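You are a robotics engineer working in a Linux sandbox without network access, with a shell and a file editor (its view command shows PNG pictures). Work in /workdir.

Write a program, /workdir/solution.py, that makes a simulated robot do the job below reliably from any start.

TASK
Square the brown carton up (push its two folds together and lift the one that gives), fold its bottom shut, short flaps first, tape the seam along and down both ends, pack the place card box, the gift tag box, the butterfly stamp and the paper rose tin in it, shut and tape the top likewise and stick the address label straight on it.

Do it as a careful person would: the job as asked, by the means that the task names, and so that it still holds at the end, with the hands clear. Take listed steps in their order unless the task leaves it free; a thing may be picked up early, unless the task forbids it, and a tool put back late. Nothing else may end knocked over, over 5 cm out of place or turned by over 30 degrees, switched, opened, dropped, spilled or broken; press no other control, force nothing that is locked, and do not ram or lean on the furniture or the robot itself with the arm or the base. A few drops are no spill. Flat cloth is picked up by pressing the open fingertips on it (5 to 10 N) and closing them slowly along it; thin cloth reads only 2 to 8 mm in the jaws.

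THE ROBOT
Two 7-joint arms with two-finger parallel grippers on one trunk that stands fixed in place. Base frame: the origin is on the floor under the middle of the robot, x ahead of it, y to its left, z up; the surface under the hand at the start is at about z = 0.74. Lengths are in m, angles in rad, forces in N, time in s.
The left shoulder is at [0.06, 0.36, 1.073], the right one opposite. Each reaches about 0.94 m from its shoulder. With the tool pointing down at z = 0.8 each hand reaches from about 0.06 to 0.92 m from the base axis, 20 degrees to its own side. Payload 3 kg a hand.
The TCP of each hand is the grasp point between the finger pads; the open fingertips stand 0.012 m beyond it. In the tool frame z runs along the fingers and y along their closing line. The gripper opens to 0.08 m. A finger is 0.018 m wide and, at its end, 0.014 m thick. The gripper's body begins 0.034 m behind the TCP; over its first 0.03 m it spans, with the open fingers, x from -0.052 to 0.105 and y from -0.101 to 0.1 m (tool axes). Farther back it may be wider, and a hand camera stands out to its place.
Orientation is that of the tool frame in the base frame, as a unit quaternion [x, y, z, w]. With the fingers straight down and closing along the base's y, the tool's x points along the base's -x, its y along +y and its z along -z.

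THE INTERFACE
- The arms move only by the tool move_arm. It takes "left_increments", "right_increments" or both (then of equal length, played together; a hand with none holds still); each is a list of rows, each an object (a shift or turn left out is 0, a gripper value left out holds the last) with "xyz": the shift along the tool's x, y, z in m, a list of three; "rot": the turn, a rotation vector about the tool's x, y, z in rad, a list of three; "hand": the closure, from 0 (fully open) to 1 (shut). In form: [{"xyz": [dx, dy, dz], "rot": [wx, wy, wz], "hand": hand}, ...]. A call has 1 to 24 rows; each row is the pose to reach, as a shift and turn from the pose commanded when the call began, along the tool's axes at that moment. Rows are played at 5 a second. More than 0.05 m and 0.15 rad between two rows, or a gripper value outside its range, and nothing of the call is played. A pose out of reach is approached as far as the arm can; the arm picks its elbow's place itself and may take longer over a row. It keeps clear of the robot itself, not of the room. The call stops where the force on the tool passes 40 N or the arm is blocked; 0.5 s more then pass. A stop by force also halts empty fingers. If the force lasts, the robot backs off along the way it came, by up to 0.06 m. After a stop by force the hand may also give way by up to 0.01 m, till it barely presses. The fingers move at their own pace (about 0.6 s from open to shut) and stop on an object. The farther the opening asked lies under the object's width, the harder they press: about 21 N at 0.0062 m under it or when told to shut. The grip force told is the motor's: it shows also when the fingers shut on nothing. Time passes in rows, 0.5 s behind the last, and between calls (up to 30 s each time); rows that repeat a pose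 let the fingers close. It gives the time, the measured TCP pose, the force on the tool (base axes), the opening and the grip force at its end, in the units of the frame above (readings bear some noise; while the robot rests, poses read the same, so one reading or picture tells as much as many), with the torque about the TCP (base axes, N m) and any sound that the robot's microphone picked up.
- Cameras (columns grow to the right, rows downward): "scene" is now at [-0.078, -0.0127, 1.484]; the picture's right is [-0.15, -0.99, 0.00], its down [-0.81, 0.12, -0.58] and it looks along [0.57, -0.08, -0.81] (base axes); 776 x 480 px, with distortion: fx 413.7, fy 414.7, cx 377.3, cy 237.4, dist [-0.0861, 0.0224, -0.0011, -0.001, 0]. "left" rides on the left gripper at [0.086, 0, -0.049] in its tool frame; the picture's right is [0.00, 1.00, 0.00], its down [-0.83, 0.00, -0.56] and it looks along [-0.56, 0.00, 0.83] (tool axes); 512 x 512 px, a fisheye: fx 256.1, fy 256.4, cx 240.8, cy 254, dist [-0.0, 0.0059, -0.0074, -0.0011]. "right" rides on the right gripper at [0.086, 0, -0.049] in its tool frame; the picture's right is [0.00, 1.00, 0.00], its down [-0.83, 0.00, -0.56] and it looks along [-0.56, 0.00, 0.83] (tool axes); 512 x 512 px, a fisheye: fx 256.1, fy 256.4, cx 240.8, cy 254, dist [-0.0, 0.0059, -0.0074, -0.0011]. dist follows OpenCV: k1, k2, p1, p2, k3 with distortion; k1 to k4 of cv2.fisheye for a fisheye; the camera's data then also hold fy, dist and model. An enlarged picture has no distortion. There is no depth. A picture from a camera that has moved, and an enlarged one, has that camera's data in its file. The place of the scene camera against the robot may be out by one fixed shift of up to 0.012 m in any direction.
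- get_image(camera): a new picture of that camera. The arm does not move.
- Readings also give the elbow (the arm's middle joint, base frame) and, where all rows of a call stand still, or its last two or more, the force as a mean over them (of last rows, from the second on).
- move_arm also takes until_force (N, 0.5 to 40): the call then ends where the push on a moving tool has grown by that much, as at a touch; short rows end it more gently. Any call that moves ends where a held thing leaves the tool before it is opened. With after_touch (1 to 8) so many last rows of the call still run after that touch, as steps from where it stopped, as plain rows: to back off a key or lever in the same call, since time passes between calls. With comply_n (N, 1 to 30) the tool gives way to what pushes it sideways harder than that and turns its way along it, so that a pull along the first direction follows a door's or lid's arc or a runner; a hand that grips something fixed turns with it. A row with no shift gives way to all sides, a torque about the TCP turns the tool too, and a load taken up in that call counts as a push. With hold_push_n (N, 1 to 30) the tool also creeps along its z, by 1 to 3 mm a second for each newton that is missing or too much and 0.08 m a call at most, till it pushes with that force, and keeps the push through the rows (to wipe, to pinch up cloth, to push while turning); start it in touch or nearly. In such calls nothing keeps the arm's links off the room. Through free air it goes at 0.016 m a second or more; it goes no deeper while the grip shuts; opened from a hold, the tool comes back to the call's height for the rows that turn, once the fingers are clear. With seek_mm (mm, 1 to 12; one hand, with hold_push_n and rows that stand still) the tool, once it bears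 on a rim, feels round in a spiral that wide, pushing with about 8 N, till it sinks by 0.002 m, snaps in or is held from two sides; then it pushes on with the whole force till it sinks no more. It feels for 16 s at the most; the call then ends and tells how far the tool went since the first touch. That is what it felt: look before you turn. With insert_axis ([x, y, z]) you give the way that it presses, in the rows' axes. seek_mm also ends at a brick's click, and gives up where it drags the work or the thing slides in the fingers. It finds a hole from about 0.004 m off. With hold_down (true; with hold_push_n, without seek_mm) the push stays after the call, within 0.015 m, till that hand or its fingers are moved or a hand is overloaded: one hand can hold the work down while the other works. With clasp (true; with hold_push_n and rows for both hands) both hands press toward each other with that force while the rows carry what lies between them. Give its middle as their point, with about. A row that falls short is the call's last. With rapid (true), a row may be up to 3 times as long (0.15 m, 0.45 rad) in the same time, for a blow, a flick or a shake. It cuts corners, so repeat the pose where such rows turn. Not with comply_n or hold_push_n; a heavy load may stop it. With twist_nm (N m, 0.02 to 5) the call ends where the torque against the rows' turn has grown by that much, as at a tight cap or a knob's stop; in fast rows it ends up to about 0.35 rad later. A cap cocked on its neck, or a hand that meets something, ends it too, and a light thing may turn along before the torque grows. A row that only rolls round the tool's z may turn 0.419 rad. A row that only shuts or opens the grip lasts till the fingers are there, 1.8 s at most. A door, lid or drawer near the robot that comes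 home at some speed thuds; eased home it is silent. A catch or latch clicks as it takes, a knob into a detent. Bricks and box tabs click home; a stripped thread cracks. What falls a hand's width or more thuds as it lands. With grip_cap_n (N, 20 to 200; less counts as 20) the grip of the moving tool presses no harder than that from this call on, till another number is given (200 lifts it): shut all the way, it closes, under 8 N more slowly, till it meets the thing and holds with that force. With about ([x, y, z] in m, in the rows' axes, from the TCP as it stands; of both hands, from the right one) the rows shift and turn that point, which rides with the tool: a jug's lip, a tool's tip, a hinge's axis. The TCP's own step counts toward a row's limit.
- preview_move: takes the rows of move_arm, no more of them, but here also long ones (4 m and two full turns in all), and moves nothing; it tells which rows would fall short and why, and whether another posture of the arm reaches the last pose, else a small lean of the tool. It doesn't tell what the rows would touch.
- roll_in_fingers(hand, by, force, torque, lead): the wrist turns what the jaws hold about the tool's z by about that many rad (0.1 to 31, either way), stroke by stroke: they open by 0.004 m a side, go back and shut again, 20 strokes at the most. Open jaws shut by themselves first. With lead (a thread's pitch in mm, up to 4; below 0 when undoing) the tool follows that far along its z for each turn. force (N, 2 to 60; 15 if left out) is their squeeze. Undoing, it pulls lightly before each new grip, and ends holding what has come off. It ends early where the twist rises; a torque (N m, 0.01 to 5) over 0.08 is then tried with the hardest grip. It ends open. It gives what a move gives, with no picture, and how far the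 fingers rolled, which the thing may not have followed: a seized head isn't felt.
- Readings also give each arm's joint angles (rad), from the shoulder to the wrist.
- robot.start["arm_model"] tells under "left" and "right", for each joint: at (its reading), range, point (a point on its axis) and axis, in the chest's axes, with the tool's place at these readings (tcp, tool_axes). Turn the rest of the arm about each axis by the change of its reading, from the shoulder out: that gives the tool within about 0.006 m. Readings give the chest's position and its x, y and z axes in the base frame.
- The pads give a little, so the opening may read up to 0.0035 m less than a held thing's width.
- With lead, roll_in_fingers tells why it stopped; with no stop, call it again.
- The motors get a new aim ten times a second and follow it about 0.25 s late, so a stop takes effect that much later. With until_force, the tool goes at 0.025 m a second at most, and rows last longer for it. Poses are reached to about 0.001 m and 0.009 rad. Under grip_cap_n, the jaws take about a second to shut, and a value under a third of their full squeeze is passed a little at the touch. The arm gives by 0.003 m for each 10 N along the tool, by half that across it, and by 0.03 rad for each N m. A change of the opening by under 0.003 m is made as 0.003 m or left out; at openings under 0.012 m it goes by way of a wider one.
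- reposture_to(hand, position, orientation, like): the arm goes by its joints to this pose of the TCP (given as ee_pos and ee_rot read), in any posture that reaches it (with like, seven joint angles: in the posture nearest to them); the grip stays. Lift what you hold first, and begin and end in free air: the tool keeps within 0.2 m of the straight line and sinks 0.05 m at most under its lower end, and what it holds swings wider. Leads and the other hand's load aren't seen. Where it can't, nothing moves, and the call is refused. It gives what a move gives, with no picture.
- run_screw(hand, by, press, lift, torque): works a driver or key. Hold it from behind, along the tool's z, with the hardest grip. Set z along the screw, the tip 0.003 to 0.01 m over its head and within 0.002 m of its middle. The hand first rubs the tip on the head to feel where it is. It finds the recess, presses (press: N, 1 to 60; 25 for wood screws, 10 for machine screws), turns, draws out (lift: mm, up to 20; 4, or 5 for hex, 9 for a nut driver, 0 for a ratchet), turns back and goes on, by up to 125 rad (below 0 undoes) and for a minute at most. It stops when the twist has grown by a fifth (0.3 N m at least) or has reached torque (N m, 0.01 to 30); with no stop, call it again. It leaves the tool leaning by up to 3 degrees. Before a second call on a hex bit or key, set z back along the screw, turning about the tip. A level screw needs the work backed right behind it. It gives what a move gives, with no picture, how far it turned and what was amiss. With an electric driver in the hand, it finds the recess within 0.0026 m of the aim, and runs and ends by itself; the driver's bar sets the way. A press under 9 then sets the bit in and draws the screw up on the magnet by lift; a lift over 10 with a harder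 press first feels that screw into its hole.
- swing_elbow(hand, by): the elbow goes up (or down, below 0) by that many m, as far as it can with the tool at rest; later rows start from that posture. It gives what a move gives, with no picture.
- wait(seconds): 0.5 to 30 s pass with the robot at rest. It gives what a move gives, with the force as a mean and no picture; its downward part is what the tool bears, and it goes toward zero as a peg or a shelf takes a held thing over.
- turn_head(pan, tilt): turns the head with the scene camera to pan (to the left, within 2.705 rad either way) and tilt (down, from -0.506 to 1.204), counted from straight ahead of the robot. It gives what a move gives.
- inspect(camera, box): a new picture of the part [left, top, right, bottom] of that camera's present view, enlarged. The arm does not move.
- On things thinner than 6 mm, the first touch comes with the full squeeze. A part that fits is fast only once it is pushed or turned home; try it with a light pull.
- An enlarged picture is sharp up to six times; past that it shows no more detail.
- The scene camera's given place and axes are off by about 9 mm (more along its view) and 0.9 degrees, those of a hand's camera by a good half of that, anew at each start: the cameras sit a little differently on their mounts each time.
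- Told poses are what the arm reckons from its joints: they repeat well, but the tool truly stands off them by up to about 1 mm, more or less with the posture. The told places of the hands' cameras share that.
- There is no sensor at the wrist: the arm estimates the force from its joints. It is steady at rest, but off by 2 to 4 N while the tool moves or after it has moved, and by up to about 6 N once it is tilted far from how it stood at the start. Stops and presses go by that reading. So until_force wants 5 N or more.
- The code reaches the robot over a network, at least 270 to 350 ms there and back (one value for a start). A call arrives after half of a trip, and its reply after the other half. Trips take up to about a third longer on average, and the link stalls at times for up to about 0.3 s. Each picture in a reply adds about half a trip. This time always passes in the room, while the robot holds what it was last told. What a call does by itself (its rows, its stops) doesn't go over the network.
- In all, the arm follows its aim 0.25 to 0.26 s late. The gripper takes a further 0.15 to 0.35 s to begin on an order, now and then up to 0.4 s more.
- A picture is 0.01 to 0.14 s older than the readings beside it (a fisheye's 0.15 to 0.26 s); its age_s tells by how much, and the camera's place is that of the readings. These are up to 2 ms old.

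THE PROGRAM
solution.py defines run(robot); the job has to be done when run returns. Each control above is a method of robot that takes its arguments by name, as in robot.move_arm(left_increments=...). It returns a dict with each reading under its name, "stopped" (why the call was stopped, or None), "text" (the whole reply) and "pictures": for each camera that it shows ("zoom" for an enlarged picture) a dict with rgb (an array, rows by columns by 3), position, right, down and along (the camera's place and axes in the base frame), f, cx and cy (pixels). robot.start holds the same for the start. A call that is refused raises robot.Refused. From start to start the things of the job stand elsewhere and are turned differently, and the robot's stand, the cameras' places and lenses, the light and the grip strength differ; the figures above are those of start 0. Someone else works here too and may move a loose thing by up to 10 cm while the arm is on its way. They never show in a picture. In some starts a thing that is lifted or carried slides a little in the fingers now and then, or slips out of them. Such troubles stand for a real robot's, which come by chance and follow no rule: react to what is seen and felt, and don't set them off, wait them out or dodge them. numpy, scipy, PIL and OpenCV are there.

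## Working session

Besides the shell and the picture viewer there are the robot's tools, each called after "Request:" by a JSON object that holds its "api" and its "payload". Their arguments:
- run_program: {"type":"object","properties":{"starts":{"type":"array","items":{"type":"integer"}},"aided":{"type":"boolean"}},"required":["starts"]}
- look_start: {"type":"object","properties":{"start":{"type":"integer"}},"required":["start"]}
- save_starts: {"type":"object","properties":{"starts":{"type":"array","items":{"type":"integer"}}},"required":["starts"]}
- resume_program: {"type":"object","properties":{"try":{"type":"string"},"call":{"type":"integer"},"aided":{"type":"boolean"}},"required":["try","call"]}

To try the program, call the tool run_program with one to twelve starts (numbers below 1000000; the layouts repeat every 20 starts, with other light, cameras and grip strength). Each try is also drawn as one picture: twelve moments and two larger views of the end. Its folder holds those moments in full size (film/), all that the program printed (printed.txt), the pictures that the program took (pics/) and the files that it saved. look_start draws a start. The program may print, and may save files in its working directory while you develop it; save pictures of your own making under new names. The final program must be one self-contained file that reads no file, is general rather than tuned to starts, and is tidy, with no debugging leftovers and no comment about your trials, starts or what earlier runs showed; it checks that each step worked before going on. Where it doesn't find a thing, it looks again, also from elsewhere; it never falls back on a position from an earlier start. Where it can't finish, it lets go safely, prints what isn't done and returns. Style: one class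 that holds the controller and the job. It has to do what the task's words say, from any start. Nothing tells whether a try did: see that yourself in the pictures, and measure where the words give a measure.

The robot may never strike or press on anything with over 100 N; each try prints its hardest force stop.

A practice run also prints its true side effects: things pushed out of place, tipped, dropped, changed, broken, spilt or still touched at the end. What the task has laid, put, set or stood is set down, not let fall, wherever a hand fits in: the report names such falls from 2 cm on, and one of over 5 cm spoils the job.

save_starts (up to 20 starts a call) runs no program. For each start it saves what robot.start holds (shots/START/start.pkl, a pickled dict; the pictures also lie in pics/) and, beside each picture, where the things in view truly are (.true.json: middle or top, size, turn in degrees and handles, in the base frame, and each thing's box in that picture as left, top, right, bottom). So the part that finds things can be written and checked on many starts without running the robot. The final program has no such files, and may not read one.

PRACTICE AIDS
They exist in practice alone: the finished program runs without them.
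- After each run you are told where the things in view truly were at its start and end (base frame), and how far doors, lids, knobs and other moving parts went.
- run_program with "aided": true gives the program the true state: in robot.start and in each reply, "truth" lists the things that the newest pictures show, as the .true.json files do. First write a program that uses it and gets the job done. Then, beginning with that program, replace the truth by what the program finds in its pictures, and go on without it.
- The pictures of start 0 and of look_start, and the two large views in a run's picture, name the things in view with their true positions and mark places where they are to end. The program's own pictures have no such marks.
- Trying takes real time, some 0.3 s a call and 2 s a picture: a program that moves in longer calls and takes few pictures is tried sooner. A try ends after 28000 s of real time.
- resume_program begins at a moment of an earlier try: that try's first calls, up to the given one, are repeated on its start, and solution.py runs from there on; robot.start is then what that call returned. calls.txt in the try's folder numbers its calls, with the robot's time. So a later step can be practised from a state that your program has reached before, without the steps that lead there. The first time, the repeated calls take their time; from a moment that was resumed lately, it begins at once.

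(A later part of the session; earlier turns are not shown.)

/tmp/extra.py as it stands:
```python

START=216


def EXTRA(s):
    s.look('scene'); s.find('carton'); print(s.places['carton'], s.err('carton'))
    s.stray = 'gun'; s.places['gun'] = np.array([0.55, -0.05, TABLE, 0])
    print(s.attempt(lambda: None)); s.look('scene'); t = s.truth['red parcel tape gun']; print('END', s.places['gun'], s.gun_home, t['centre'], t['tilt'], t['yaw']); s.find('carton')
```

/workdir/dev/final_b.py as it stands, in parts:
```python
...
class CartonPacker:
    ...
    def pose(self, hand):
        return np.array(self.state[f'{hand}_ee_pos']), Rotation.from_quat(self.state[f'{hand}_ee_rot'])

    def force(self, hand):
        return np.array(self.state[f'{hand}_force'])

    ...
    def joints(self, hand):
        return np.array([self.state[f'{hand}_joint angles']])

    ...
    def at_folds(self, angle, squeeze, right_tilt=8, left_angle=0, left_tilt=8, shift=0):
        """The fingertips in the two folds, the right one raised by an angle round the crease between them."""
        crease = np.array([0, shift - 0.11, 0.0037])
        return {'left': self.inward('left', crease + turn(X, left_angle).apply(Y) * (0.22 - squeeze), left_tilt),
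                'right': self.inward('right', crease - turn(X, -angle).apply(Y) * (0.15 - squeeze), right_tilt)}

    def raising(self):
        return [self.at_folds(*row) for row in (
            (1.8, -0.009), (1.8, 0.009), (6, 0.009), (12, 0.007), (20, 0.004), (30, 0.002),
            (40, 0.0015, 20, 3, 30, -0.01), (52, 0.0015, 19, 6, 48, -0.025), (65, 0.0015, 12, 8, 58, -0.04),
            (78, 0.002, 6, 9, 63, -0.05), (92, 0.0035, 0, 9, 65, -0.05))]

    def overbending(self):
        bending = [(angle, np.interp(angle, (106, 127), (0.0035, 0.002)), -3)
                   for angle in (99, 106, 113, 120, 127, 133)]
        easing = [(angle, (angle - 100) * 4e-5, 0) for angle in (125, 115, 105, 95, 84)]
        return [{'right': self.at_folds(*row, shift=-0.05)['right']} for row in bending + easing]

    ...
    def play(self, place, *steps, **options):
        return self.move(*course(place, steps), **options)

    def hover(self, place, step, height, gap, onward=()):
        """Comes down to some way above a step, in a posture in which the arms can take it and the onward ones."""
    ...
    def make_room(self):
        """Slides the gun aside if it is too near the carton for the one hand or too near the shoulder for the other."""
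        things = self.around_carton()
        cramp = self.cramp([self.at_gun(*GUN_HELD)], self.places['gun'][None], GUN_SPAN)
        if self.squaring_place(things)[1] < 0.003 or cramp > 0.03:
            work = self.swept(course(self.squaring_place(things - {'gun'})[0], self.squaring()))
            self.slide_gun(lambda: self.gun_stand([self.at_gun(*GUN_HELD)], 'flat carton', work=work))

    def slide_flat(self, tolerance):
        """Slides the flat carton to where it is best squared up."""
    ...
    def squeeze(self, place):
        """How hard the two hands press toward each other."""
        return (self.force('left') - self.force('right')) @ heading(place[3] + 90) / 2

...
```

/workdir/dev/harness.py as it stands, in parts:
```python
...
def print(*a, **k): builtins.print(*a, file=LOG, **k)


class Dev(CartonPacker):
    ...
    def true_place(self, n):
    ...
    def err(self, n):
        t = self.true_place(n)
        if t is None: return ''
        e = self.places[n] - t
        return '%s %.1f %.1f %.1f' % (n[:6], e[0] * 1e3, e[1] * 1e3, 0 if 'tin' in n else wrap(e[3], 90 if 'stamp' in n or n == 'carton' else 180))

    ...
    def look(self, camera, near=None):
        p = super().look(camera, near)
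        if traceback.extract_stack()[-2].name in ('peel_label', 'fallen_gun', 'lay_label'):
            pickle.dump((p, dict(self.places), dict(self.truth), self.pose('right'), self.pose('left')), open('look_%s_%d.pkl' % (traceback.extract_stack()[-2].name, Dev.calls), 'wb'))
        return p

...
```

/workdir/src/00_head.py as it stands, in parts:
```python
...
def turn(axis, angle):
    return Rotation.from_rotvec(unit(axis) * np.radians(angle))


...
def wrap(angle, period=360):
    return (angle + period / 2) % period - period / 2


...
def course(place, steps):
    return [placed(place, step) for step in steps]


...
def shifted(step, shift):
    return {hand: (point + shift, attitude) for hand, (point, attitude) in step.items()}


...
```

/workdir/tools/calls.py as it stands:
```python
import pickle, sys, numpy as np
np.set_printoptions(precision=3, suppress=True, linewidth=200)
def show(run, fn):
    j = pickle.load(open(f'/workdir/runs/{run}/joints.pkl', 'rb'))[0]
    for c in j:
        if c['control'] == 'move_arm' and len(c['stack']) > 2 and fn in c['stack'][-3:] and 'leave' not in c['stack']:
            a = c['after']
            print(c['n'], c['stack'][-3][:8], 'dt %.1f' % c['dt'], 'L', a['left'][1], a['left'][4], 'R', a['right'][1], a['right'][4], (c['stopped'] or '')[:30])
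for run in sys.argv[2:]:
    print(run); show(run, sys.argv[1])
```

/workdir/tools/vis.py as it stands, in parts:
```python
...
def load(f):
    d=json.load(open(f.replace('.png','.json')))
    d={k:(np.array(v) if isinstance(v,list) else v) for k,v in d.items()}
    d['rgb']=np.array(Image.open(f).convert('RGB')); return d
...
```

```bash
cd /workdir; python3 tools/calls.py square_up 110_start247 111_start258 | cut -c1-120 | grep -v "0.97[45]\]"; python3 tools/calls.py open_folds 110_start247 119_start247 111_start258 119_start258 | cut -c1-130; head -5 runs/110_start247/log.txt | cut -c1-200; diff -r dev/src_ctx18 src | grep -c '^[<>]'; diff -rq dev/src_ctx18 src
```

```text
110_start247
41 square_u dt 4.0 L [0.498 0.166 0.774] [ 0.6  1.7 -1.1] R [ 0.498 -0.067  0.904] [3.2 1.1 2.5] 
42 square_u dt 2.1 L [0.498 0.185 0.776] [ 0.9 -0.7  0.9] R [ 0.498 -0.066  0.904] [2.9 1.7 3.2] 
111_start258
52 square_u dt 4.0 L [0.439 0.065 0.775] [ 2.1  8.1 -1.7] R [ 0.443 -0.167  0.905] [ 0.4 -1.1  7.3] 
53 square_u dt 2.1 L [0.438 0.084 0.777] [ 1.8  2.2 -1.6] R [ 0.443 -0.167  0.905] [ 0.2 -0.2  7.9] 
110_start247
37 open_fol dt 2.1 L [0.499 0.227 0.769] [-1.7  0.6  1.8] R [ 0.498 -0.182  0.775] [ 2.4  1.4 -0.8] 
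38 open_fol dt 1.7 L [0.499 0.226 0.754] [-0.8  1.   1.3] R [ 0.498 -0.182  0.76 ] [ 1.4  2.3 -0.3] 
39 open_fol dt 1.7 L [0.499 0.217 0.753] [-0.6 22.8  2.6] R [ 0.5   -0.172  0.758] [  2.4 -20.9   2. ] 
40 open_fol dt 4.3 L [0.498 0.217 0.753] [ 0.9  6.3 -1.6] R [ 0.498 -0.153  0.829] [ 2.7 -4.2 -1.3] 
119_start247
37 open_fol dt 1.9 L [0.497 0.227 0.77 ] [-1.1 -0.1  0.8] R [ 0.498 -0.183  0.775] [ 3.3  1.9 -0.9] 
38 open_fol dt 1.7 L [0.498 0.227 0.755] [0.2 0.2 0.2] R [ 0.499 -0.183  0.76 ] [ 3.4  1.5 -1.2] 
39 open_fol dt 1.7 L [0.498 0.217 0.755] [-0.9 20.   1.9] R [ 0.5   -0.172  0.758] [  1.6 -19.6   0.4] 
40 open_fol dt 4.3 L [0.498 0.217 0.754] [-0.4  7.   0.6] R [ 0.499 -0.153  0.828] [ 1.6 -4.8 -2.4] 
111_start258
48 open_fol dt 1.9 L [0.436 0.124 0.77 ] [0.  0.  0.7] R [ 0.444 -0.283  0.774] [-1.3  0.8  0.8] 
49 open_fol dt 1.7 L [0.437 0.125 0.755] [-0.7 -0.3  0.5] R [ 0.446 -0.284  0.76 ] [-0.7 -1.1  0.5] 
50 open_fol dt 1.6 L [0.437 0.115 0.755] [-2.2 23.1  3.2] R [ 0.445 -0.274  0.759] [  0.2 -20.3   1.5] 
51 open_fol dt 4.2 L [0.437 0.116 0.754] [-1.   7.8  0.8] R [ 0.445 -0.255  0.829] [-0.8 -3.5 -0.4] 
119_start258
48 open_fol dt 1.8 L [0.439 0.107 0.77 ] [-0.1  0.2 -0.2] R [ 0.447 -0.302  0.775] [-0.1  1.1  1.2] 
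49 open_fol dt 1.6 L [0.439 0.107 0.754] [-0.3 -0.2  0.3] R [ 0.447 -0.303  0.76 ] [0.8 1.6 0.8] 
50 open_fol dt 1.6 L [0.44  0.097 0.754] [-0.1 21.3  2. ] R [ 0.447 -0.292  0.76 ] [ -0.3 -18.1   0.5] 
51 open_fol dt 4.3 L [0.439 0.098 0.754] [-0.7  5.6 -1.3] R [ 0.446 -0.273  0.829] [-0.3 -3.   0.5] 
91 open_fol dt 1.8 L [0.454 0.111 0.77 ] [0.  0.6 1.4] R [ 0.439 -0.297  0.776] [0.1 1.3 1.2] 
92 open_fol dt 1.7 L [0.453 0.111 0.755] [-0.2 -0.5  0. ] R [ 0.439 -0.298  0.76 ] [-0.7  2.2  0.2] 
93 open_fol dt 1.6 L [0.454 0.101 0.754] [-1.2 23.9  3.2] R [ 0.44  -0.287  0.761] [ -1.1 -21.4   0.8] 
94 open_fol dt 4.2 L [0.454 0.1   0.755] [-0.9  4.4  0.4] R [ 0.441 -0.269  0.83 ] [-1.4 -2.4  0.6] 
== 1 find the things: call 19 t 32   wall -0.87
== 2 square the carton up: call 52 t 135 [ 0.496  0.019  0.74  -1.01 ] rw73 carton -2.8 -7.7 -1.0
== 3 stand it bottom up: call 69 t 174 [  0.51    0.135   0.74  -15.   ] rw89 carton 2.5 -1.5 1.0
== 4 fold the bottom shut: call 90 t 224 [  0.51    0.135   0.74  -15.   ] bbf45 btf1 fbf42 lbf91 rbf87 rw88 carton -2.5 -0.5 0.0
  #92 taped False carton -2.5 0.4 0.4
114
Files dev/src_ctx18/00_head.py and src/00_head.py differ
Files dev/src_ctx18/20_see.py and src/20_see.py differ
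Files dev/src_ctx18/22_find.py and src/22_find.py differ
Files dev/src_ctx18/50_tape.py and src/50_tape.py differ
```

```bash
cd /workdir; cat > tools/sq.py <<'E'
import pickle, sys, glob, os, numpy as np
np.set_printoptions(precision=3, suppress=True, linewidth=200)
rows = []
for run in sorted(glob.glob('/workdir/runs/*/joints.pkl')):
    name = run.split('/')[-2]
    if int(name[:3]) < int(sys.argv[1]): continue
    try: j = pickle.load(open(run, 'rb'))[0]
    except Exception as e: continue
    sq = [c for c in j if c['control'] == 'move_arm' and len(c['stack']) > 2 and c['stack'][-3] == 'square_up']
    if len(sq) < 7: continue
    a = [c['after']['right'] for c in sq[-7:]]
    aim = sq[-6]['before']['right'][1]
    rows.append((a[0][4][2] - a[5][4][2], a[2][4][2] - a[5][4][2], (a[0][1][2] - aim[2]) * 1e3, (a[2][1][2] - aim[2]) * 1e3, a[3][4][2] - a[5][4][2], name))
rows.sort()
print(len(rows))
for r in rows[:int(sys.argv[2])]: print('%.1f %.1f dz %.1f %.1f  f133 %.1f %s' % r)
print(np.percentile([r[:5] for r in rows], [10, 50, 90], axis=0))
E
python3 tools/sq.py 90 16
```

```text
90
2.2 0.7 dz 0.1 -0.3  f133 2.3 119_start258
2.3 0.6 dz 1.2 1.3  f133 0.9 110_start247
2.6 -0.9 dz 1.3 -0.0  f133 1.1 119_start247
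3.6 4.4 dz 3.1 3.1  f133 3.2 096_start163
3.6 3.2 dz 2.8 2.9  f133 1.9 110_start249
4.0 6.6 dz 2.8 2.7  f133 3.2 109_start220
4.3 3.9 dz 3.1 2.8  f133 1.6 092_start118
4.6 3.9 dz 2.8 2.8  f133 1.7 091_start107
4.7 3.6 dz 3.1 3.2  f133 5.3 096_start166
4.7 5.2 dz 3.0 2.9  f133 3.3 091_start103
5.0 3.5 dz 3.0 2.9  f133 1.8 119_start251
5.0 4.1 dz 2.9 2.7  f133 2.0 111_start259
5.0 5.6 dz 2.7 2.7  f133 2.6 093_start125
5.1 5.7 dz 3.3 3.3  f133 3.1 092_start111
5.2 4.1 dz 2.3 2.1  f133 1.7 109_start236
5.2 6.0 dz 2.7 3.0  f133 2.1 111_start256
[[4.7   4.    2.489 2.479 1.7  ]
 [7.15  6.75  2.889 2.989 3.3  ]
 [9.6   8.82  3.189 3.189 5.3  ]]
```

```bash
cd /workdir; wc -l dev/harness.py; grep -n "def " dev/harness.py; sed -n '/def folds/,/def /p' dev/harness.py | cut -c1-260 | head -12; sed -n '/^def run/,$p' dev/harness.py | cut -c1-200 | head -40; cat > /tmp/a.py <<'E'
import pickle, sys, glob, os, numpy as np
np.set_printoptions(precision=1, suppress=True, linewidth=200)
rows = []
for run in sorted(glob.glob('/workdir/runs/*/joints.pkl')):
    name = run.split('/')[-2]
    if int(name[:3]) < 90: continue
    try: j = pickle.load(open(run, 'rb'))[0]
    except Exception as e: continue
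    mv = [c for c in j if c['control'] == 'move_arm' and len(c['stack']) > 2]
    sq = [c for c in mv if c['stack'][-3] == 'square_up']
    of = [c for c in mv if c['stack'][-3] == 'open_folds']
    if len(sq) < 7: continue
    n = sum(abs(c['after']['right'][1][2] - 0.775) < 0.004 for c in of)
    of = of[-3:]
    aims = [of[1]['before'], of[2]['before'], sq[-7]['before']]
    dz = [(c['after']['right'][1][2] - a['right'][1][2]) * 1e3 for c, a in zip(of, aims)]
    dzl = [(c['after']['left'][1][2] - a['left'][1][2]) * 1e3 for c, a in zip(of, aims)]
    end = (sq[-5]['after']['right'][1][2] - sq[-6]['before']['right'][1][2]) * 1e3
    rows.append((end, n, *dz, *dzl, of[1]['after']['right'][4][2] - of[0]['after']['right'][4][2], name))
rows.sort()
for r in rows[:8]: print(np.array(r[:-1]), r[-1])
print(np.percentile([r[:-1] for r in rows], [2, 10, 50, 90, 98], axis=0)); print(np.bincount([r[1] for r in rows]))
E
python3 /tmp/a.py
```

```text
156 dev/harness.py
8:def print(*a, **k): builtins.print(*a, file=LOG, **k)
18:    def prepare(self, hand, pose, steps, **k):
24:    def strain(self, *a):
27:    def call(self, control, **k):
57:    def note(self, control, k, before, t0, r):
63:    def repose(self, hand, pose, like):
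68:            def reposture_to(s, **k):
79:    def folds(self):
82:    def gun(self):
87:    def true_place(self, n):
101:    def err(self, n):
107:    def fit(self, *a, **k):
110:    def see(self, name, picture, *a, **k):
116:    def taped(self, top):
119:    def recover(self, trouble):
125:    def look(self, camera, near=None):
131:    def dump(self, tag):
135:def run(robot):
    def folds(self):
        return ' '.join(sorted(''.join(w[0] for w in n.split()[2:]) + '%d' % t['now'] for n, t in self.truth.items() if n.startswith('brown carton') and 'now' in t and abs(t['now']) >= 1 and 'left wall' not in n and 'back wall' not in n))

    def gun(self):
def run(robot):
    if 'arm_model' not in robot.start: robot.start['arm_model'] = pickle.loads(base64.b64decode(SAVED))[0]['arms']
    s = Dev(robot)
    if SAVED:
        d, Dev.calls, Dev.truth = pickle.loads(base64.b64decode(SAVED)); s.wall = -0.8; s.__dict__.update(d)
    try:
        for k, (what, *actions) in list(enumerate(s.steps()))[FIRST:LAST]:
            if not all(s.attempt(a) for a in actions): raise RuntimeError('gave up: ' + what)
            if s.scene is not None: s.scene = {**s.scene, 'rgb': np.broadcast_to(np.uint8(0), s.scene['rgb'].shape)}
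            s.dump(k + 1); Dev.elbow = 0
            print('== %d %s: call %d t %.0f' % (k + 1, what, Dev.calls, s.state['time_s']), s.places.get('carton', ''), s.folds() if 'carton' in s.places else '', s.err('carton') if 'carton' in s.plac
            if 'pack' in what: print('   ', *['%s %s' % (n[:5], np.round(np.r_[turn(Z, -s.places['carton'][3]).apply(s.truth[n]['centre'] - s.places['carton'][:3]) * 1e3, s.truth[n]['yaw'] or 0, s.tru
        if LAST > 13:
            s.look('scene', s.places['carton']); t = s.truth['address label']; f = s.truth['brown carton front top flap']; w = s.truth['brown carton']['yaw']
            print('LABEL off', np.round(turn(Z, -w).apply(np.array(t['centre']) - f['centre']) * 1e3), 'yaw', wrap(t['yaw'] - w - 90, 180), t['foot_top_z'])
        EXTRA(s)
    except Exception:
        print('FAILED at call', Dev.calls, repr(sys.exc_info()[1]), [f.name + ':%d' % f.lineno for f in traceback.extract_tb(sys.exc_info()[2])[1:]])
        for h in SIDE: print(h, s.pose(h)[0], s.force(h), np.round(s.state[h + '_joint angles'], 2))
        s.look('scene')
    pickle.dump((Dev.jlog, robot.start.get('arm_model')), open('joints.pkl', 'wb'))
    import resource; print('PEAK MB', resource.getrusage(resource.RUSAGE_SELF).ru_maxrss // 1024, 'cpu', round(resource.getrusage(resource.RUSAGE_SELF).ru_utime))
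[-0.3  2.  -0.1  0.5 -0.2 -0.1 -0.2 -0.1  0.6] 119_start258
[-0.   1.  -0.  -0.8 -0.7 -0.1  0.  -0.2  1.6] 119_start247
[ 1.3  1.   0.2 -0.8  0.4 -0.5 -1.3 -1.5  2.3] 110_start247
[ 2.1  1.  -0.3 -1.4 -0.5 -0.9  0.3 -0.6  1.2] 109_start236
[ 2.3  1.  -0.3 -0.6  0.4 -0.2  0.8  0.   3.9] 092_start119
[ 2.3  1.  -0.2 -1.  -0.6 -0.1  1.6  0.1  1.6] 108_start236
[ 2.3  1.   0.4 -0.2  0.1  0.1  0.4 -0.1  2.9] 091_start108
[ 2.4  1.   0.4  0.1  0.2 -0.1  0.5 -0.3  2.1] 091_start102
[[ 1.   1.  -1.  -2.2 -0.8 -0.9 -1.1 -1.2 -1.8]
 [ 2.5  1.  -0.6 -1.9 -0.6 -0.7 -0.8 -1.  -0.9]
 [ 3.   1.  -0.1 -0.6  0.  -0.3  0.1 -0.3  0.8]
 [ 3.2  1.   0.5  0.4  0.6  0.4  0.9  0.1  2.9]
 [ 3.4  1.2  0.6  0.8  1.   0.8  1.9  0.4  4.1]]
[ 0 88  2]
```

```bash
cd /workdir; python3 - <<'E'
import pickle, glob
for r in ['119_start247','119_start258','119_start240','119_start242','119_start251','110_start249','109_start236', '119_start243','119_start246','119_start255']:
    d, calls, truth = pickle.load(open(f'runs/{r}/state_1.pkl','rb')) if 0 else (None,None,None)
    try:
        import base64
        x = pickle.load(open(f'runs/{r}/state_1.pkl','rb'))
        t = x[2]
        print(r, {k[13:]: (v.get('now'), v['foot_top_z']) for k, v in t.items() if k in ('brown carton','brown carton right wall','brown carton back wall')})
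    except Exception as e: print(r, repr(e))
E
cat > dev/x42.py <<'E'

def EXTRA(s):
    def ang():
        s.look('scene'); t = s.truth['brown carton right wall']; return t['now']
    s.make_room(); s.slide_flat(0.003)
    place = s.places['flat carton']
    onward = course(place, s.raising() + s.overbending())
    for n, offset in enumerate((0, 0.001, 0.002, 0.003, -0.001, -0.002)):
        steps = [{**step, **shifted({'right': step['right']}, offset * Z)} for step in s.raising()[:6]]
        place = s.places['flat carton'] = np.array(s.true_place('flat carton'))
        if n == 0: s.hover(place, steps[0], 0.07, 0.048, onward)
        s.play(place, shifted(steps[0], 0.015 * Z), pace=0.03)
        s.play(place, steps[0], pace=0.004)
        a0 = ang(); free = s.squeeze(place)
        s.play(place, steps[1], pace=0.005); q1 = s.squeeze(place) - free
        s.play(place, *steps[2:], pace=0.005); q2 = s.squeeze(place) - free; a2 = ang()
        out = 'off %.0f a0 %.1f q1 %.1f | a30 %.1f q %.1f' % (offset * 1e3, a0, q1, a2, q2)
        if 2.5 < q2 < 13:
            more = s.raising()[6:8]
            s.play(place, *more, pace=0.01); a3 = ang(); f0 = s.force('right'); p0 = s.pose('right')[0]
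            s.play(place, {'right': s.at_folds(52, 0.0055, 19, 6, 48, -0.025)['right']}, pace=0.002)
            along = turn(Z, place[3]).apply(turn(X, -52).apply(-Y))
            out += ' | a52 %.1f push %.1f moved %.1f a %.1f' % (a3, (s.force('right') - f0) @ along, (p0 - s.pose('right')[0]) @ along * 1e3, ang())
            s.play(place, *more[::-1], *steps[::-1], pace=0.01)
        else:
            s.play(place, *steps[4::-1], pace=0.005)
        s.play(place, shifted(steps[0], 0.03 * Z), pace=0.03)
        print(out, 'after %.1f' % ang())
E
sed -n '/def true_place/,/def err/p' dev/harness.py | cut -c1-200; python3 tools/build.py 0 1 -x dev/x42.py
```

```text
119_start247 KeyError('foot_top_z')
119_start258 KeyError('foot_top_z')
119_start240 KeyError('foot_top_z')
119_start242 KeyError('foot_top_z')
119_start251 KeyError('foot_top_z')
110_start249 KeyError('foot_top_z')
109_start236 KeyError('foot_top_z')
119_start243 KeyError('foot_top_z')
119_start246 KeyError('foot_top_z')
119_start255 KeyError('foot_top_z')
    def true_place(self, n):
        if n == 'tipped gun':
            t = self.truth['red parcel tape gun']; h = np.array(t['handles'][0]); d = np.array(t['centre']) - h; th = np.arctan2(d[2], np.hypot(*d[:2])) + 0.178; yaw = np.degrees(np.arctan2(d[1], d[0]
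            return np.array([*(h + (0.1268 * np.cos(th) + 0.026 * np.sin(th)) * heading(yaw))[:2], 0.74, yaw])
        m = {'flat carton': 'brown carton', 'carton': 'brown carton', 'gun': 'red parcel tape gun', 'upturned gun': 'red parcel tape gun', 'label': 'address label', 'laid label': 'address label', 'fee
        if m not in self.truth: return None
        t = self.truth[m]; c = np.array(t['centre']); y = t['yaw']
        if 'gun' in n: c = np.array(t['handles'][0])
        if n in ('flat carton', 'label', 'laid label', 'feeder', 'leaflet', 'carton') or 'box' in n: y += 90
        if n == 'leaflet': c = c - heading(y) * 0.0965
        if n == 'carton' and 'brown carton back wall' in self.truth:
            c = (c + self.truth['brown carton back wall']['centre']) / 2
        return np.r_[c, y]

    def err(self, n):
```

```bash
cd /workdir; python3 - <<'E'
p='dev/x42.py'; s=open(p).read()
s=s.replace("place = s.places['flat carton'] = np.array(s.true_place('flat carton'))","""if n:
            t = np.array(s.true_place('flat carton')); place = np.r_[t[:2] + bias, place[2], place[3] + wrap(t[3] - place[3], 180)]
        else:
            s.look('scene'); bias = 0 * place[:2]; print('err', s.err('flat carton'), place)""")
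open(p,'w').write(s)
E
python3 tools/build.py 0 1 -x dev/x42.py
```

```text
(no output)
```

Request:
{"api": "run_program", "payload": {"starts": [247,258,249,236,242,240], "aided": true}}

```text
start 247: the program ran to its end; ended at 194 s after 94 calls; force stops 0; side effects: none; picture: runs/120_start247/film.png
truly, at the start (base frame, m): brown carton middle [0.51, 0.07, 0.742], turned -90.0 degrees; place card box middle [0.523, 0.368, 0.762], turned 101.0 degrees; brown carton inside top [0.465, 0.07, 0.818], turned -90.0 degrees; gift tag box middle [0.502, 0.46, 0.76], turned 101.0 degrees; butterfly stamp middle [0.653, 0.393, 0.759], turned 106.0 degrees; paper rose tin middle [0.635, 0.486, 0.762], turned 101.0 degrees; address label middle [0.544, -0.435, 0.815], turned -90.0 degrees; carton leaflet middle [0.83, -0.02, 0.873], turned -90.0 degrees; order board middle [0.575, 0.426, 0.743], turned 101.0 degrees; brown carton back top flap middle [0.599, -0.08, 0.751], turned to 0.0 degrees (shut 90.0, open 0.0); brown carton back wall middle [0.51, -0.08, 0.751], turned to 178.0 degrees (shut 90.0, open 0.0); red parcel tape gun middle [0.53, -0.29, 0.769], turned 0.0 degrees; brown carton front top flap middle [0.599, 0.07, 0.742], turned to 0.0 degrees (shut 90.0, open 0.0); brown carton left top flap middle [0.595, 0.105, 0.748], turned to 0.0 degrees (shut 90.0, open 0.0); brown carton back bottom flap middle [0.421, -0.08, 0.751], turned to 0.0 degrees (shut 90.0, open 0.0); brown carton left wall middle [0.51, 0.105, 0.748], turned to 2.0 degrees (shut 90.0, open 0.0)
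truly, at the end (base frame, m): brown carton middle [0.499, 0.094, 0.742], turned -90.0 degrees; place card box middle [0.523, 0.368, 0.762], turned 101.0 degrees; brown carton inside top [0.455, 0.094, 0.818], turned -90.0 degrees; gift tag box middle [0.502, 0.46, 0.76], turned 101.0 degrees; butterfly stamp middle [0.653, 0.393, 0.759], turned 106.0 degrees; paper rose tin middle [0.635, 0.486, 0.762], turned 101.0 degrees; address label middle [0.544, -0.435, 0.815], turned -90.0 degrees; brown carton left wall middle [0.499, 0.13, 0.753], turned to 5.5 degrees (shut 90.0, open 0.0); red parcel tape gun middle [0.53, -0.29, 0.769], turned 0.0 degrees; brown carton left bottom flap middle [0.414, 0.129, 0.753], turned to 0.0 degrees (shut 90.0, open 0.0); brown carton left top flap middle [0.584, 0.13, 0.753], turned to 0.0 degrees (shut 90.0, open 0.0); brown carton back wall middle [0.5, -0.055, 0.76], turned to 174.5 degrees (shut 90.0, open 0.0); brown carton right bottom flap middle [0.415, -0.091, 0.749], turned to -0.0 degrees (shut 90.0, open 0.0); brown carton back top flap middle [0.589, -0.055, 0.76], turned to 0.0 degrees (shut 90.0, open 0.0); brown carton back bottom flap middle [0.411, -0.055, 0.76], turned to 0.0 degrees (shut 90.0, open 0.0); brown carton front bottom flap middle [0.41, 0.094, 0.742], turned to 0.0 degrees (shut 90.0, open 0.0)
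truly, parts that move: brown carton back top flap turns from 90 (shut) to 0 (open) degrees: 0 at the start, 0 to 0 on the way, 0 at the end; brown carton back wall turns from 90 (shut) to 0 (open) degrees: 178 at the start, 122.4 to 178 on the way, 174.5 at the end; brown carton front top flap turns from 90 (shut) to 0 (open) degrees: 0 at the start, 0 to 0.1 on the way, 0.1 at the end; brown carton left top flap turns from 90 (shut) to 0 (open) degrees: 0 at the start, 0 to 0 on the way, 0 at the end; brown carton back bottom flap turns from 90 (shut) to 0 (open) degrees: 0 at the start, 0 to 0 on the way, 0 at the end; brown carton left wall turns from 90 (shut) to 0 (open) degrees: 2 at the start, 2 to 57.6 on the way, 5.5 at the end; brown carton right top flap turns from 90 (shut) to 0 (open) degrees: -0 at the start, -0 to -0 on the way, -0 at the end; brown carton right wall turns from 90 (shut) to 0 (open) degrees: 2 at the start, 2 to 2 on the way, 2 at the end

start 258: the program ran to its end; ended at 213 s after 109 calls; force stops 0; side effects: none; picture: runs/120_start258/film.png
truly, at the start (base frame, m): brown carton middle [0.452, 0.01, 0.742], turned -79.0 degrees; place card box middle [0.463, 0.24, 0.762], turned 148.0 degrees; brown carton inside top [0.408, 0.001, 0.818], turned -79.0 degrees; gift tag box middle [0.381, 0.287, 0.76], turned 148.0 degrees; butterfly stamp middle [0.533, 0.352, 0.759], turned 153.0 degrees; paper rose tin middle [0.453, 0.402, 0.762], turned 148.0 degrees; address label middle [0.501, -0.527, 0.815], turned -70.0 degrees; brown carton back wall middle [0.48, -0.137, 0.751], turned to 178.0 degrees (shut 90.0, open 0.0); brown carton back top flap middle [0.567, -0.12, 0.751], turned to 0.0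 degrees (shut 90.0, open 0.0); brown carton back bottom flap middle [0.393, -0.154, 0.751], turned to 0.0 degrees (shut 90.0, open 0.0); brown carton left wall middle [0.445, 0.044, 0.748], turned to 2.0 degrees (shut 90.0, open 0.0); brown carton front top flap middle [0.539, 0.027, 0.742], turned to 0.0 degrees (shut 90.0, open 0.0); brown carton left top flap middle [0.528, 0.06, 0.748], turned to 0.0 degrees (shut 90.0, open 0.0); brown carton front bottom flap middle [0.364, -0.007, 0.742], turned to 0.0 degrees (shut 90.0, open 0.0); brown carton left bottom flap middle [0.362, 0.028, 0.748], turned to 0.0 degrees (shut 90.0, open 0.0); order board middle [0.456, 0.318, 0.743], turned 148.0 degrees
truly, at the end (base frame, m): brown carton middle [0.439, -0.011, 0.742], turned -89.0 degrees; place card box middle [0.463, 0.24, 0.762], turned 148.0 degrees; brown carton inside top [0.394, -0.012, 0.818], turned -89.0 degrees; gift tag box middle [0.381, 0.287, 0.76], turned 148.0 degrees; butterfly stamp middle [0.533, 0.352, 0.759], turned 153.0 degrees; paper rose tin middle [0.453, 0.402, 0.762], turned 148.0 degrees; address label middle [0.501, -0.527, 0.815], turned -70.0 degrees; brown carton left wall middle [0.438, 0.026, 0.757], turned to 9.1 degrees (shut 90.0, open 0.0); brown carton right bottom flap middle [0.357, -0.197, 0.754], turned to -0.0 degrees (shut 90.0, open 0.0); brown carton left top flap middle [0.523, 0.027, 0.757], turned to 0.0 degrees (shut 90.0, open 0.0); brown carton left bottom flap middle [0.353, 0.024, 0.757], turned to 0.0 degrees (shut 90.0, open 0.0); brown carton back wall middle [0.442, -0.159, 0.769], turned to 170.9 degrees (shut 90.0, open 0.0); red parcel tape gun middle [0.568, -0.328, 0.769], turned 1.0 degrees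; brown carton back bottom flap middle [0.353, -0.16, 0.769], turned to 0.0 degrees (shut 90.0, open 0.0); brown carton back top flap middle [0.53, -0.157, 0.769], turned to 0.0 degrees (shut 90.0, open 0.0); brown carton front top flap middle [0.528, -0.009, 0.742], turned to 0.4 degrees (shut 90.0, open 0.0)
truly, parts that move: brown carton back wall turns from 90 (shut) to 0 (open) degrees: 178 at the start, 120.4 to 178 on the way, 170.9 at the end; brown carton back top flap turns from 90 (shut) to 0 (open) degrees: 0 at the start, 0 to 0 on the way, 0 at the end; brown carton back bottom flap turns from 90 (shut) to 0 (open) degrees: 0 at the start, 0 to 0 on the way, 0 at the end; brown carton left wall turns from 90 (shut) to 0 (open) degrees: 2 at the start, 2 to 59.6 on the way, 9.1 at the end; brown carton front top flap turns from 90 (shut) to 0 (open) degrees: 0 at the start, 0 to 0.4 on the way, 0.4 at the end; brown carton left top flap turns from 90 (shut) to 0 (open) degrees: 0 at the start, 0 to 0 on the way, 0 at the end; brown carton front bottom flap turns from 90 (shut) to 0 (open) degrees: 0 at the start, 0 to 0.1 on the way, 0.1 at the end; brown carton left bottom flap turns from 90 (shut) to 0 (open) degrees: 0 at the start, 0 to 0 on the way, 0 at the end

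start 249: the program ran to its end; ended at 198 s after 102 calls; force stops 0; side effects: none; picture: runs/120_start249/film.png
truly, at the start (base frame, m): brown carton middle [0.539, 0.087, 0.742], turned -99.0 degrees; place card box middle [0.575, 0.316, 0.762], turned 173.0 degrees; brown carton inside top [0.495, 0.094, 0.818], turned -99.0 degrees; gift tag box middle [0.481, 0.324, 0.76], turned 173.0 degrees; butterfly stamp middle [0.591, 0.447, 0.759], turned 178.0 degrees; paper rose tin middle [0.497, 0.458, 0.762], turned 173.0 degrees; address label middle [0.521, -0.459, 0.815], turned -68.0 degrees; brown carton back wall middle [0.515, -0.061, 0.751], turned to 178.0 degrees (shut 90.0, open 0.0); brown carton back bottom flap middle [0.427, -0.047, 0.751], turned to 0.0 degrees (shut 90.0, open 0.0); order board middle [0.536, 0.383, 0.743], turned 173.0 degrees; brown carton back top flap middle [0.603, -0.075, 0.751], turned to 0.0 degrees (shut 90.0, open 0.0); brown carton front bottom flap middle [0.451, 0.101, 0.742], turned to 0.0 degrees (shut 90.0, open 0.0); brown carton left wall middle [0.545, 0.121, 0.748], turned to 2.0 degrees (shut 90.0, open 0.0); brown carton left bottom flap middle [0.461, 0.135, 0.748], turned to 0.0 degrees (shut 90.0, open 0.0); red parcel tape gun middle [0.536, -0.279, 0.769], turned 3.0 degrees; brown carton front top flap middle [0.627, 0.073, 0.742], turned to 0.0 degrees (shut 90.0, open 0.0)
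truly, at the end (base frame, m): brown carton middle [0.438, 0.108, 0.742], turned -89.0 degrees; place card box middle [0.575, 0.316, 0.762], turned 173.0 degrees; brown carton inside top [0.393, 0.107, 0.818], turned -89.0 degrees; gift tag box middle [0.481, 0.324, 0.76], turned 173.0 degrees; butterfly stamp middle [0.591, 0.447, 0.759], turned 178.0 degrees; paper rose tin middle [0.497, 0.458, 0.762], turned 173.0 degrees; address label middle [0.521, -0.459, 0.815], turned -68.0 degrees; brown carton left wall middle [0.437, 0.144, 0.755], turned to 7.0 degrees (shut 90.0, open 0.0); brown carton left bottom flap middle [0.352, 0.143, 0.755], turned to 0.0 degrees (shut 90.0, open 0.0); brown carton back wall middle [0.44, -0.041, 0.764], turned to 173.0 degrees (shut 90.0, open 0.0); brown carton left top flap middle [0.522, 0.145, 0.755], turned to 0.0 degrees (shut 90.0, open 0.0); brown carton right bottom flap middle [0.356, -0.078, 0.751], turned to -0.0 degrees (shut 90.0, open 0.0); brown carton back top flap middle [0.529, -0.039, 0.764], turned to 0.0 degrees (shut 90.0, open 0.0); brown carton back bottom flap middle [0.351, -0.042, 0.764], turned to 0.0 degrees (shut 90.0, open 0.0); red parcel tape gun middle [0.536, -0.279, 0.769], turned 3.0 degrees; brown carton front bottom flap middle [0.349, 0.107, 0.742], turned to 0.1 degrees (shut 90.0, open 0.0)
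truly, parts that move: brown carton back wall turns from 90 (shut) to 0 (open) degrees: 178 at the start, 119.5 to 178 on the way, 173 at the end; brown carton back bottom flap turns from 90 (shut) to 0 (open) degrees: 0 at the start, 0 to 0 on the way, 0 at the end; brown carton back top flap turns from 90 (shut) to 0 (open) degrees: 0 at the start, 0 to 0 on the way, 0 at the end; brown carton front bottom flap turns from 90 (shut) to 0 (open) degrees: 0 at the start, 0 to 0.1 on the way, 0.1 at the end; brown carton left wall turns from 90 (shut) to 0 (open) degrees: 2 at the start, 2 to 60.5 on the way, 7 at the end; brown carton left bottom flap turns from 90 (shut) to 0 (open) degrees: 0 at the start, 0 to 0 on the way, 0 at the end; brown carton front top flap turns from 90 (shut) to 0 (open) degrees: 0 at the start, 0 to 0.1 on the way, 0.1 at the end; brown carton left top flap turns from 90 (shut) to 0 (open) degrees: 0 at the start, 0 to 0 on the way, 0 at the end

start 236: the program ran to its end; ended at 190 s after 99 calls; force stops 0; side effects: none; picture: runs/120_start236/film.png
truly, at the start (base frame, m): brown carton middle [0.51, 0.17, 0.742], turned -90.0 degrees; place card box middle [0.686, 0.567, 0.762], turned -45.0 degrees; brown carton inside top [0.465, 0.17, 0.818], turned -90.0 degrees; gift tag box middle [0.755, 0.503, 0.76], turned -45.0 degrees; butterfly stamp middle [0.593, 0.473, 0.759], turned -40.0 degrees; paper rose tin middle [0.66, 0.407, 0.762], turned -45.0 degrees; address label middle [0.544, -0.335, 0.815], turned -90.0 degrees; brown carton back wall middle [0.51, 0.02, 0.751], turned to 178.0 degrees (shut 90.0, open 0.0); brown carton back bottom flap middle [0.421, 0.02, 0.751], turned to 0.0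 degrees (shut 90.0, open 0.0); brown carton right bottom flap middle [0.425, -0.015, 0.744], turned to -0.0 degrees (shut 90.0, open 0.0); brown carton back top flap middle [0.599, 0.02, 0.751], turned to 0.0 degrees (shut 90.0, open 0.0); brown carton front bottom flap middle [0.421, 0.17, 0.742], turned to 0.0 degrees (shut 90.0, open 0.0); brown carton left wall middle [0.51, 0.205, 0.748], turned to 2.0 degrees (shut 90.0, open 0.0); brown carton left bottom flap middle [0.425, 0.205, 0.748], turned to 0.0 degrees (shut 90.0, open 0.0); brown carton front top flap middle [0.599, 0.17, 0.742], turned to 0.0 degrees (shut 90.0, open 0.0); brown carton left top flap middle [0.595, 0.205, 0.748], turned to 0.0 degrees (shut 90.0, open 0.0)
truly, at the end (base frame, m): brown carton middle [0.499, 0.188, 0.742], turned -90.0 degrees; place card box middle [0.686, 0.567, 0.762], turned -45.0 degrees; brown carton inside top [0.454, 0.188, 0.818], turned -90.0 degrees; gift tag box middle [0.755, 0.503, 0.76], turned -45.0 degrees; butterfly stamp middle [0.593, 0.473, 0.759], turned -40.0 degrees; paper rose tin middle [0.66, 0.407, 0.762], turned -45.0 degrees; address label middle [0.544, -0.335, 0.815], turned -90.0 degrees; brown carton left wall middle [0.499, 0.224, 0.756], turned to 8.2 degrees (shut 90.0, open 0.0); red parcel tape gun middle [0.53, -0.19, 0.769], turned 0.0 degrees; brown carton left bottom flap middle [0.414, 0.224, 0.756], turned to 0.0 degrees (shut 90.0, open 0.0); brown carton left top flap middle [0.584, 0.224, 0.756], turned to 0.0 degrees (shut 90.0, open 0.0); brown carton back wall middle [0.499, 0.04, 0.767], turned to 171.8 degrees (shut 90.0, open 0.0); brown carton right bottom flap middle [0.414, 0.004, 0.753], turned to -0.0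 degrees (shut 90.0, open 0.0); brown carton back top flap middle [0.588, 0.04, 0.767], turned to 0.0 degrees (shut 90.0, open 0.0); brown carton back bottom flap middle [0.41, 0.04, 0.767], turned to 0.0 degrees (shut 90.0, open 0.0); brown carton front bottom flap middle [0.41, 0.188, 0.742], turned to 0.1 degrees (shut 90.0, open 0.0)
truly, parts that move: brown carton back wall turns from 90 (shut) to 0 (open) degrees: 178 at the start, 118.6 to 178 on the way, 171.8 at the end; brown carton back bottom flap turns from 90 (shut) to 0 (open) degrees: 0 at the start, 0 to 0 on the way, 0 at the end; brown carton right bottom flap turns from 90 (shut) to 0 (open) degrees: -0 at the start, -0 to -0 on the way, -0 at the end; brown carton back top flap turns from 90 (shut) to 0 (open) degrees: 0 at the start, 0 to 0 on the way, 0 at the end; brown carton front bottom flap turns from 90 (shut) to 0 (open) degrees: 0 at the start, 0 to 0.1 on the way, 0.1 at the end; brown carton left wall turns from 90 (shut) to 0 (open) degrees: 2 at the start, 2 to 61.4 on the way, 8.2 at the end; brown carton left bottom flap turns from 90 (shut) to 0 (open) degrees: 0 at the start, 0 to 0 on the way, 0 at the end; brown carton front top flap turns from 90 (shut) to 0 (open) degrees: 0 at the start, 0 to 0.1 on the way, 0.1 at the end

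start 242: the program ran to its end; ended at 187 s after 98 calls; force stops 0; side effects: none; picture: runs/120_start242/film.png
truly, at the start (base frame, m): brown carton middle [0.574, 0.091, 0.742], turned -74.0 degrees; place card box middle [0.564, 0.462, 0.762], turned -24.0 degrees; brown carton inside top [0.531, 0.079, 0.818], turned -74.0 degrees; gift tag box middle [0.651, 0.426, 0.76], turned -24.0 degrees; butterfly stamp middle [0.511, 0.341, 0.759], turned -19.0 degrees; paper rose tin middle [0.597, 0.303, 0.762], turned -24.0 degrees; address label middle [0.543, -0.468, 0.815], turned -89.0 degrees; brown carton back bottom flap middle [0.53, -0.078, 0.751], turned to 0.0 degrees (shut 90.0, open 0.0); brown carton back wall middle [0.616, -0.053, 0.751], turned to 178.0 degrees (shut 90.0, open 0.0); order board middle [0.582, 0.386, 0.743], turned -24.0 degrees; brown carton front bottom flap middle [0.489, 0.066, 0.742], turned to 0.0 degrees (shut 90.0, open 0.0); brown carton back top flap middle [0.701, -0.029, 0.751], turned to 0.0 degrees (shut 90.0, open 0.0); brown carton left bottom flap middle [0.483, 0.101, 0.748], turned to 0.0 degrees (shut 90.0, open 0.0); brown carton left wall middle [0.565, 0.125, 0.748], turned to 2.0 degrees (shut 90.0, open 0.0); red parcel tape gun middle [0.572, -0.292, 0.769], turned -2.0 degrees; brown carton front top flap middle [0.66, 0.115, 0.742], turned to 0.0 degrees (shut 90.0, open 0.0)
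truly, at the end (base frame, m): brown carton middle [0.534, 0.09, 0.742], turned -89.0 degrees; place card box middle [0.564, 0.462, 0.762], turned -24.0 degrees; brown carton inside top [0.49, 0.089, 0.818], turned -89.0 degrees; gift tag box middle [0.651, 0.426, 0.76], turned -24.0 degrees; butterfly stamp middle [0.511, 0.341, 0.759], turned -19.0 degrees; paper rose tin middle [0.597, 0.303, 0.762], turned -24.0 degrees; address label middle [0.543, -0.468, 0.815], turned -89.0 degrees; brown carton left wall middle [0.534, 0.126, 0.754], turned to 6.7 degrees (shut 90.0, open 0.0); red parcel tape gun middle [0.572, -0.292, 0.769], turned -2.0 degrees; brown carton right bottom flap middle [0.453, -0.096, 0.751], turned to -0.0 degrees (shut 90.0, open 0.0); brown carton left bottom flap middle [0.449, 0.124, 0.754], turned to 0.0 degrees (shut 90.0, open 0.0); brown carton left top flap middle [0.619, 0.128, 0.754], turned to 0.2 degrees (shut 90.0, open 0.0); brown carton back wall middle [0.537, -0.059, 0.763], turned to 173.3 degrees (shut 90.0, open 0.0); brown carton back bottom flap middle [0.449, -0.061, 0.763], turned to 0.0 degrees (shut 90.0, open 0.0); brown carton back top flap middle [0.626, -0.057, 0.763], turned to 0.0 degrees (shut 90.0, open 0.0); brown carton front bottom flap middle [0.446, 0.088, 0.742], turned to 0.1 degrees (shut 90.0, open 0.0)
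truly, parts that move: brown carton back bottom flap turns from 90 (shut) to 0 (open) degrees: 0 at the start, 0 to 0 on the way, 0 at the end; brown carton back wall turns from 90 (shut) to 0 (open) degrees: 178 at the start, 120.1 to 178 on the way, 173.3 at the end; brown carton front bottom flap turns from 90 (shut) to 0 (open) degrees: 0 at the start, 0 to 0.1 on the way, 0.1 at the end; brown carton back top flap turns from 90 (shut) to 0 (open) degrees: 0 at the start, 0 to 0 on the way, 0 at the end; brown carton left bottom flap turns from 90 (shut) to 0 (open) degrees: 0 at the start, 0 to 0 on the way, 0 at the end; brown carton left wall turns from 90 (shut) to 0 (open) degrees: 2 at the start, 2 to 59.9 on the way, 6.7 at the end; brown carton front top flap turns from 90 (shut) to 0 (open) degrees: 0 at the start, 0 to 0.2 on the way, 0.1 at the end; brown carton left top flap turns from 90 (shut) to 0 (open) degrees: 0 at the start, 0 to 0.2 on the way, 0.2 at the end

start 240: the program ran to its end; ended at 214 s after 109 calls; force stops 0; side effects: none; picture: runs/120_start240/film.png
truly, at the start (base frame, m): brown carton middle [0.365, 0.015, 0.742], turned -88.0 degrees; place card box middle [0.489, 0.374, 0.762], turned -8.0 degrees; brown carton inside top [0.32, 0.013, 0.818], turned -88.0 degrees; gift tag box middle [0.582, 0.364, 0.76], turned -8.0 degrees; butterfly stamp middle [0.471, 0.243, 0.759], turned -3.0 degrees; paper rose tin middle [0.564, 0.23, 0.762], turned -8.0 degrees; address label middle [0.44, -0.511, 0.815], turned -108.0 degrees; order board middle [0.527, 0.306, 0.743], turned -8.0 degrees; brown carton back top flap middle [0.458, -0.132, 0.751], turned to 0.0 degrees (shut 90.0, open 0.0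); brown carton front top flap middle [0.453, 0.017, 0.742], turned to 0.0 degrees (shut 90.0, open 0.0); brown carton back wall middle [0.369, -0.135, 0.751], turned to 178.0 degrees (shut 90.0, open 0.0); brown carton left top flap middle [0.448, 0.052, 0.748], turned to 0.0 degrees (shut 90.0, open 0.0); carton leaflet middle [0.714, -0.139, 0.873], turned -89.0 degrees; brown carton left wall middle [0.363, 0.05, 0.748], turned to 2.0 degrees (shut 90.0, open 0.0); brown carton back bottom flap middle [0.28, -0.138, 0.751], turned to 0.0 degrees (shut 90.0, open 0.0); red parcel tape gun middle [0.404, -0.316, 0.769], turned 3.0 degrees
truly, at the end (base frame, m): brown carton middle [0.421, 0.005, 0.742], turned -89.0 degrees; place card box middle [0.489, 0.374, 0.762], turned -8.0 degrees; brown carton inside top [0.376, 0.005, 0.818], turned -89.0 degrees; gift tag box middle [0.582, 0.364, 0.76], turned -8.0 degrees; butterfly stamp middle [0.471, 0.243, 0.759], turned -3.0 degrees; paper rose tin middle [0.564, 0.23, 0.762], turned -8.0 degrees; address label middle [0.44, -0.511, 0.815], turned -108.0 degrees; brown carton left wall middle [0.42, 0.041, 0.754], turned to 6.8 degrees (shut 90.0, open 0.0); brown carton left bottom flap middle [0.335, 0.039, 0.754], turned to 0.0 degrees (shut 90.0, open 0.0); brown carton left top flap middle [0.505, 0.043, 0.754], turned to 0.1 degrees (shut 90.0, open 0.0); brown carton right bottom flap middle [0.34, -0.181, 0.751], turned to 0.0 degrees (shut 90.0, open 0.0); brown carton back wall middle [0.424, -0.143, 0.763], turned to 173.2 degrees (shut 90.0, open 0.0); red parcel tape gun middle [0.536, -0.339, 0.769], turned -10.0 degrees; brown carton back bottom flap middle [0.335, -0.145, 0.763], turned to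 0.0 degrees (shut 90.0, open 0.0); brown carton back top flap middle [0.513, -0.142, 0.763], turned to 0.0 degrees (shut 90.0, open 0.0); brown carton front bottom flap middle [0.332, 0.004, 0.742], turned to 0.1 degrees (shut 90.0, open 0.0)
truly, parts that move: brown carton back top flap turns from 90 (shut) to 0 (open) degrees: 0 at the start, 0 to 0 on the way, 0 at the end; brown carton front top flap turns from 90 (shut) to 0 (open) degrees: 0 at the start, 0 to 0.1 on the way, 0.1 at the end; brown carton back wall turns from 90 (shut) to 0 (open) degrees: 178 at the start, 119.8 to 178 on the way, 173.2 at the end; brown carton left top flap turns from 90 (shut) to 0 (open) degrees: 0 at the start, 0 to 0.1 on the way, 0.1 at the end; brown carton left wall turns from 90 (shut) to 0 (open) degrees: 2 at the start, 2 to 60.2 on the way, 6.8 at the end; brown carton back bottom flap turns from 90 (shut) to 0 (open) degrees: 0 at the start, 0 to 0 on the way, 0 at the end; brown carton right top flap turns from 90 (shut) to 0 (open) degrees: -0 at the start, -0 to -0 on the way, -0 at the end; brown carton right wall turns from 90 (shut) to 0 (open) degrees: 2 at the start, 2 to 60.2 on the way, 6.8 at the end
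```

```bash
cd /workdir; for r in runs/120_*; do echo $r; grep -E "^off|^err|FAIL" $r/log.txt | cut -c1-200; done
```

```text
runs/120_start236
err flat c -3.6 -0.4 -0.0 [ 0.497  0.199  0.74  -0.009]
off 0 a0 2.0 q1 26.1 | a30 2.0 q 8.5 | a52 59.0 push 8.8 moved 0.1 a 59.2 after 4.6
off 1 a0 4.6 q1 25.3 | a30 4.6 q 7.1 | a52 59.8 push 0.5 moved 3.6 a 61.4 after 10.2
off 2 a0 10.2 q1 21.3 | a30 10.2 q 1.4 after 10.2
off 3 a0 10.2 q1 21.4 | a30 10.2 q 1.9 after 10.2
off -1 a0 10.2 q1 21.6 | a30 10.2 q 0.3 after 10.2
off -2 a0 10.2 q1 20.2 | a30 10.2 q 0.6 after 10.2
runs/120_start240
err flat c -0.4 0.2 -0.8 [0.424 0.014 0.74  1.242]
off 0 a0 2.0 q1 23.5 | a30 29.7 q 5.7 | a52 57.8 push 10.1 moved 0.7 a 57.8 after 4.7
off 1 a0 4.7 q1 22.9 | a30 32.9 q 4.1 | a52 59.0 push 0.8 moved 3.8 a 60.2 after 7.9
off 2 a0 7.9 q1 20.5 | a30 30.6 q 1.1 after 7.8
off 3 a0 7.8 q1 20.8 | a30 31.6 q 1.0 after 7.1
off -1 a0 7.1 q1 19.6 | a30 31.0 q 0.2 after 6.8
off -2 a0 6.8 q1 21.5 | a30 31.0 q -0.0 after 6.8
runs/120_start242
err flat c -0.2 -1.7 -0.1 [0.538 0.095 0.74  0.888]
off 0 a0 2.0 q1 19.6 | a30 2.0 q 6.5 | a52 58.2 push 6.9 moved 0.3 a 58.2 after 4.6
off 1 a0 4.6 q1 19.9 | a30 4.6 q 3.3 | a52 58.3 push 1.2 moved 3.4 a 59.9 after 9.9
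off 2 a0 9.9 q1 16.4 | a30 9.9 q 0.9 after 9.9
off 3 a0 9.9 q1 16.8 | a30 9.9 q 0.8 after 9.9
off -1 a0 9.9 q1 18.2 | a30 9.9 q 2.2 after 9.9
off -2 a0 9.9 q1 17.5 | a30 9.9 q 1.6 after 9.9
runs/120_start247
err flat c -1.9 2.3 0.1 [0.498 0.096 0.74  0.066]
off 0 a0 2.0 q1 18.4 | a30 2.0 q 4.9 | a52 2.0 push 3.7 moved 2.5 a 2.0 after 2.0
off 1 a0 2.0 q1 17.4 | a30 2.0 q 1.8 after 2.0
off 2 a0 2.0 q1 20.8 | a30 2.0 q 2.4 after 2.0
off 3 a0 2.0 q1 18.4 | a30 2.0 q 2.1 after 2.0
off -1 a0 2.0 q1 18.8 | a30 2.0 q 1.0 after 2.0
off -2 a0 2.0 q1 18.7 | a30 2.0 q 0.7 after 2.0
runs/120_start249
err flat c -4.1 1.1 -0.2 [0.437 0.093 0.74  0.841]
off 0 a0 2.0 q1 24.9 | a30 2.0 q 9.2 | a52 2.0 push 8.8 moved 0.1 a 2.0 after 2.0
off 1 a0 2.0 q1 24.9 | a30 2.0 q 4.3 | a52 2.0 push 1.9 moved 3.4 a 2.0 after 2.0
off 2 a0 2.0 q1 21.3 | a30 2.0 q 1.1 after 2.0
off 3 a0 2.0 q1 23.1 | a30 2.0 q 1.2 after 2.0
off -1 a0 2.0 q1 21.7 | a30 2.0 q 2.6 | a52 2.0 push 1.1 moved 4.1 a 2.0 after 2.0
off -2 a0 2.0 q1 22.2 | a30 2.0 q 1.5 after 2.0
runs/120_start258
err flat c -1.4 -2.3 -0.2 [ 0.441 -0.008  0.74   0.826]
off 0 a0 2.0 q1 21.2 | a30 29.6 q 4.8 | a52 57.5 push 8.9 moved 1.1 a 57.4 after 4.9
off 1 a0 4.9 q1 20.8 | a30 32.8 q 3.2 | a52 57.2 push 0.8 moved 5.0 a 59.6 after 10.1
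off 2 a0 10.1 q1 17.4 | a30 30.3 q 1.6 after 10.9
off 3 a0 10.9 q1 16.7 | a30 30.5 q 0.5 after 11.5
off -1 a0 11.5 q1 17.4 | a30 29.8 q 0.3 after 9.6
off -2 a0 9.6 q1 16.7 | a30 29.5 q 0.5 after 9.1
```

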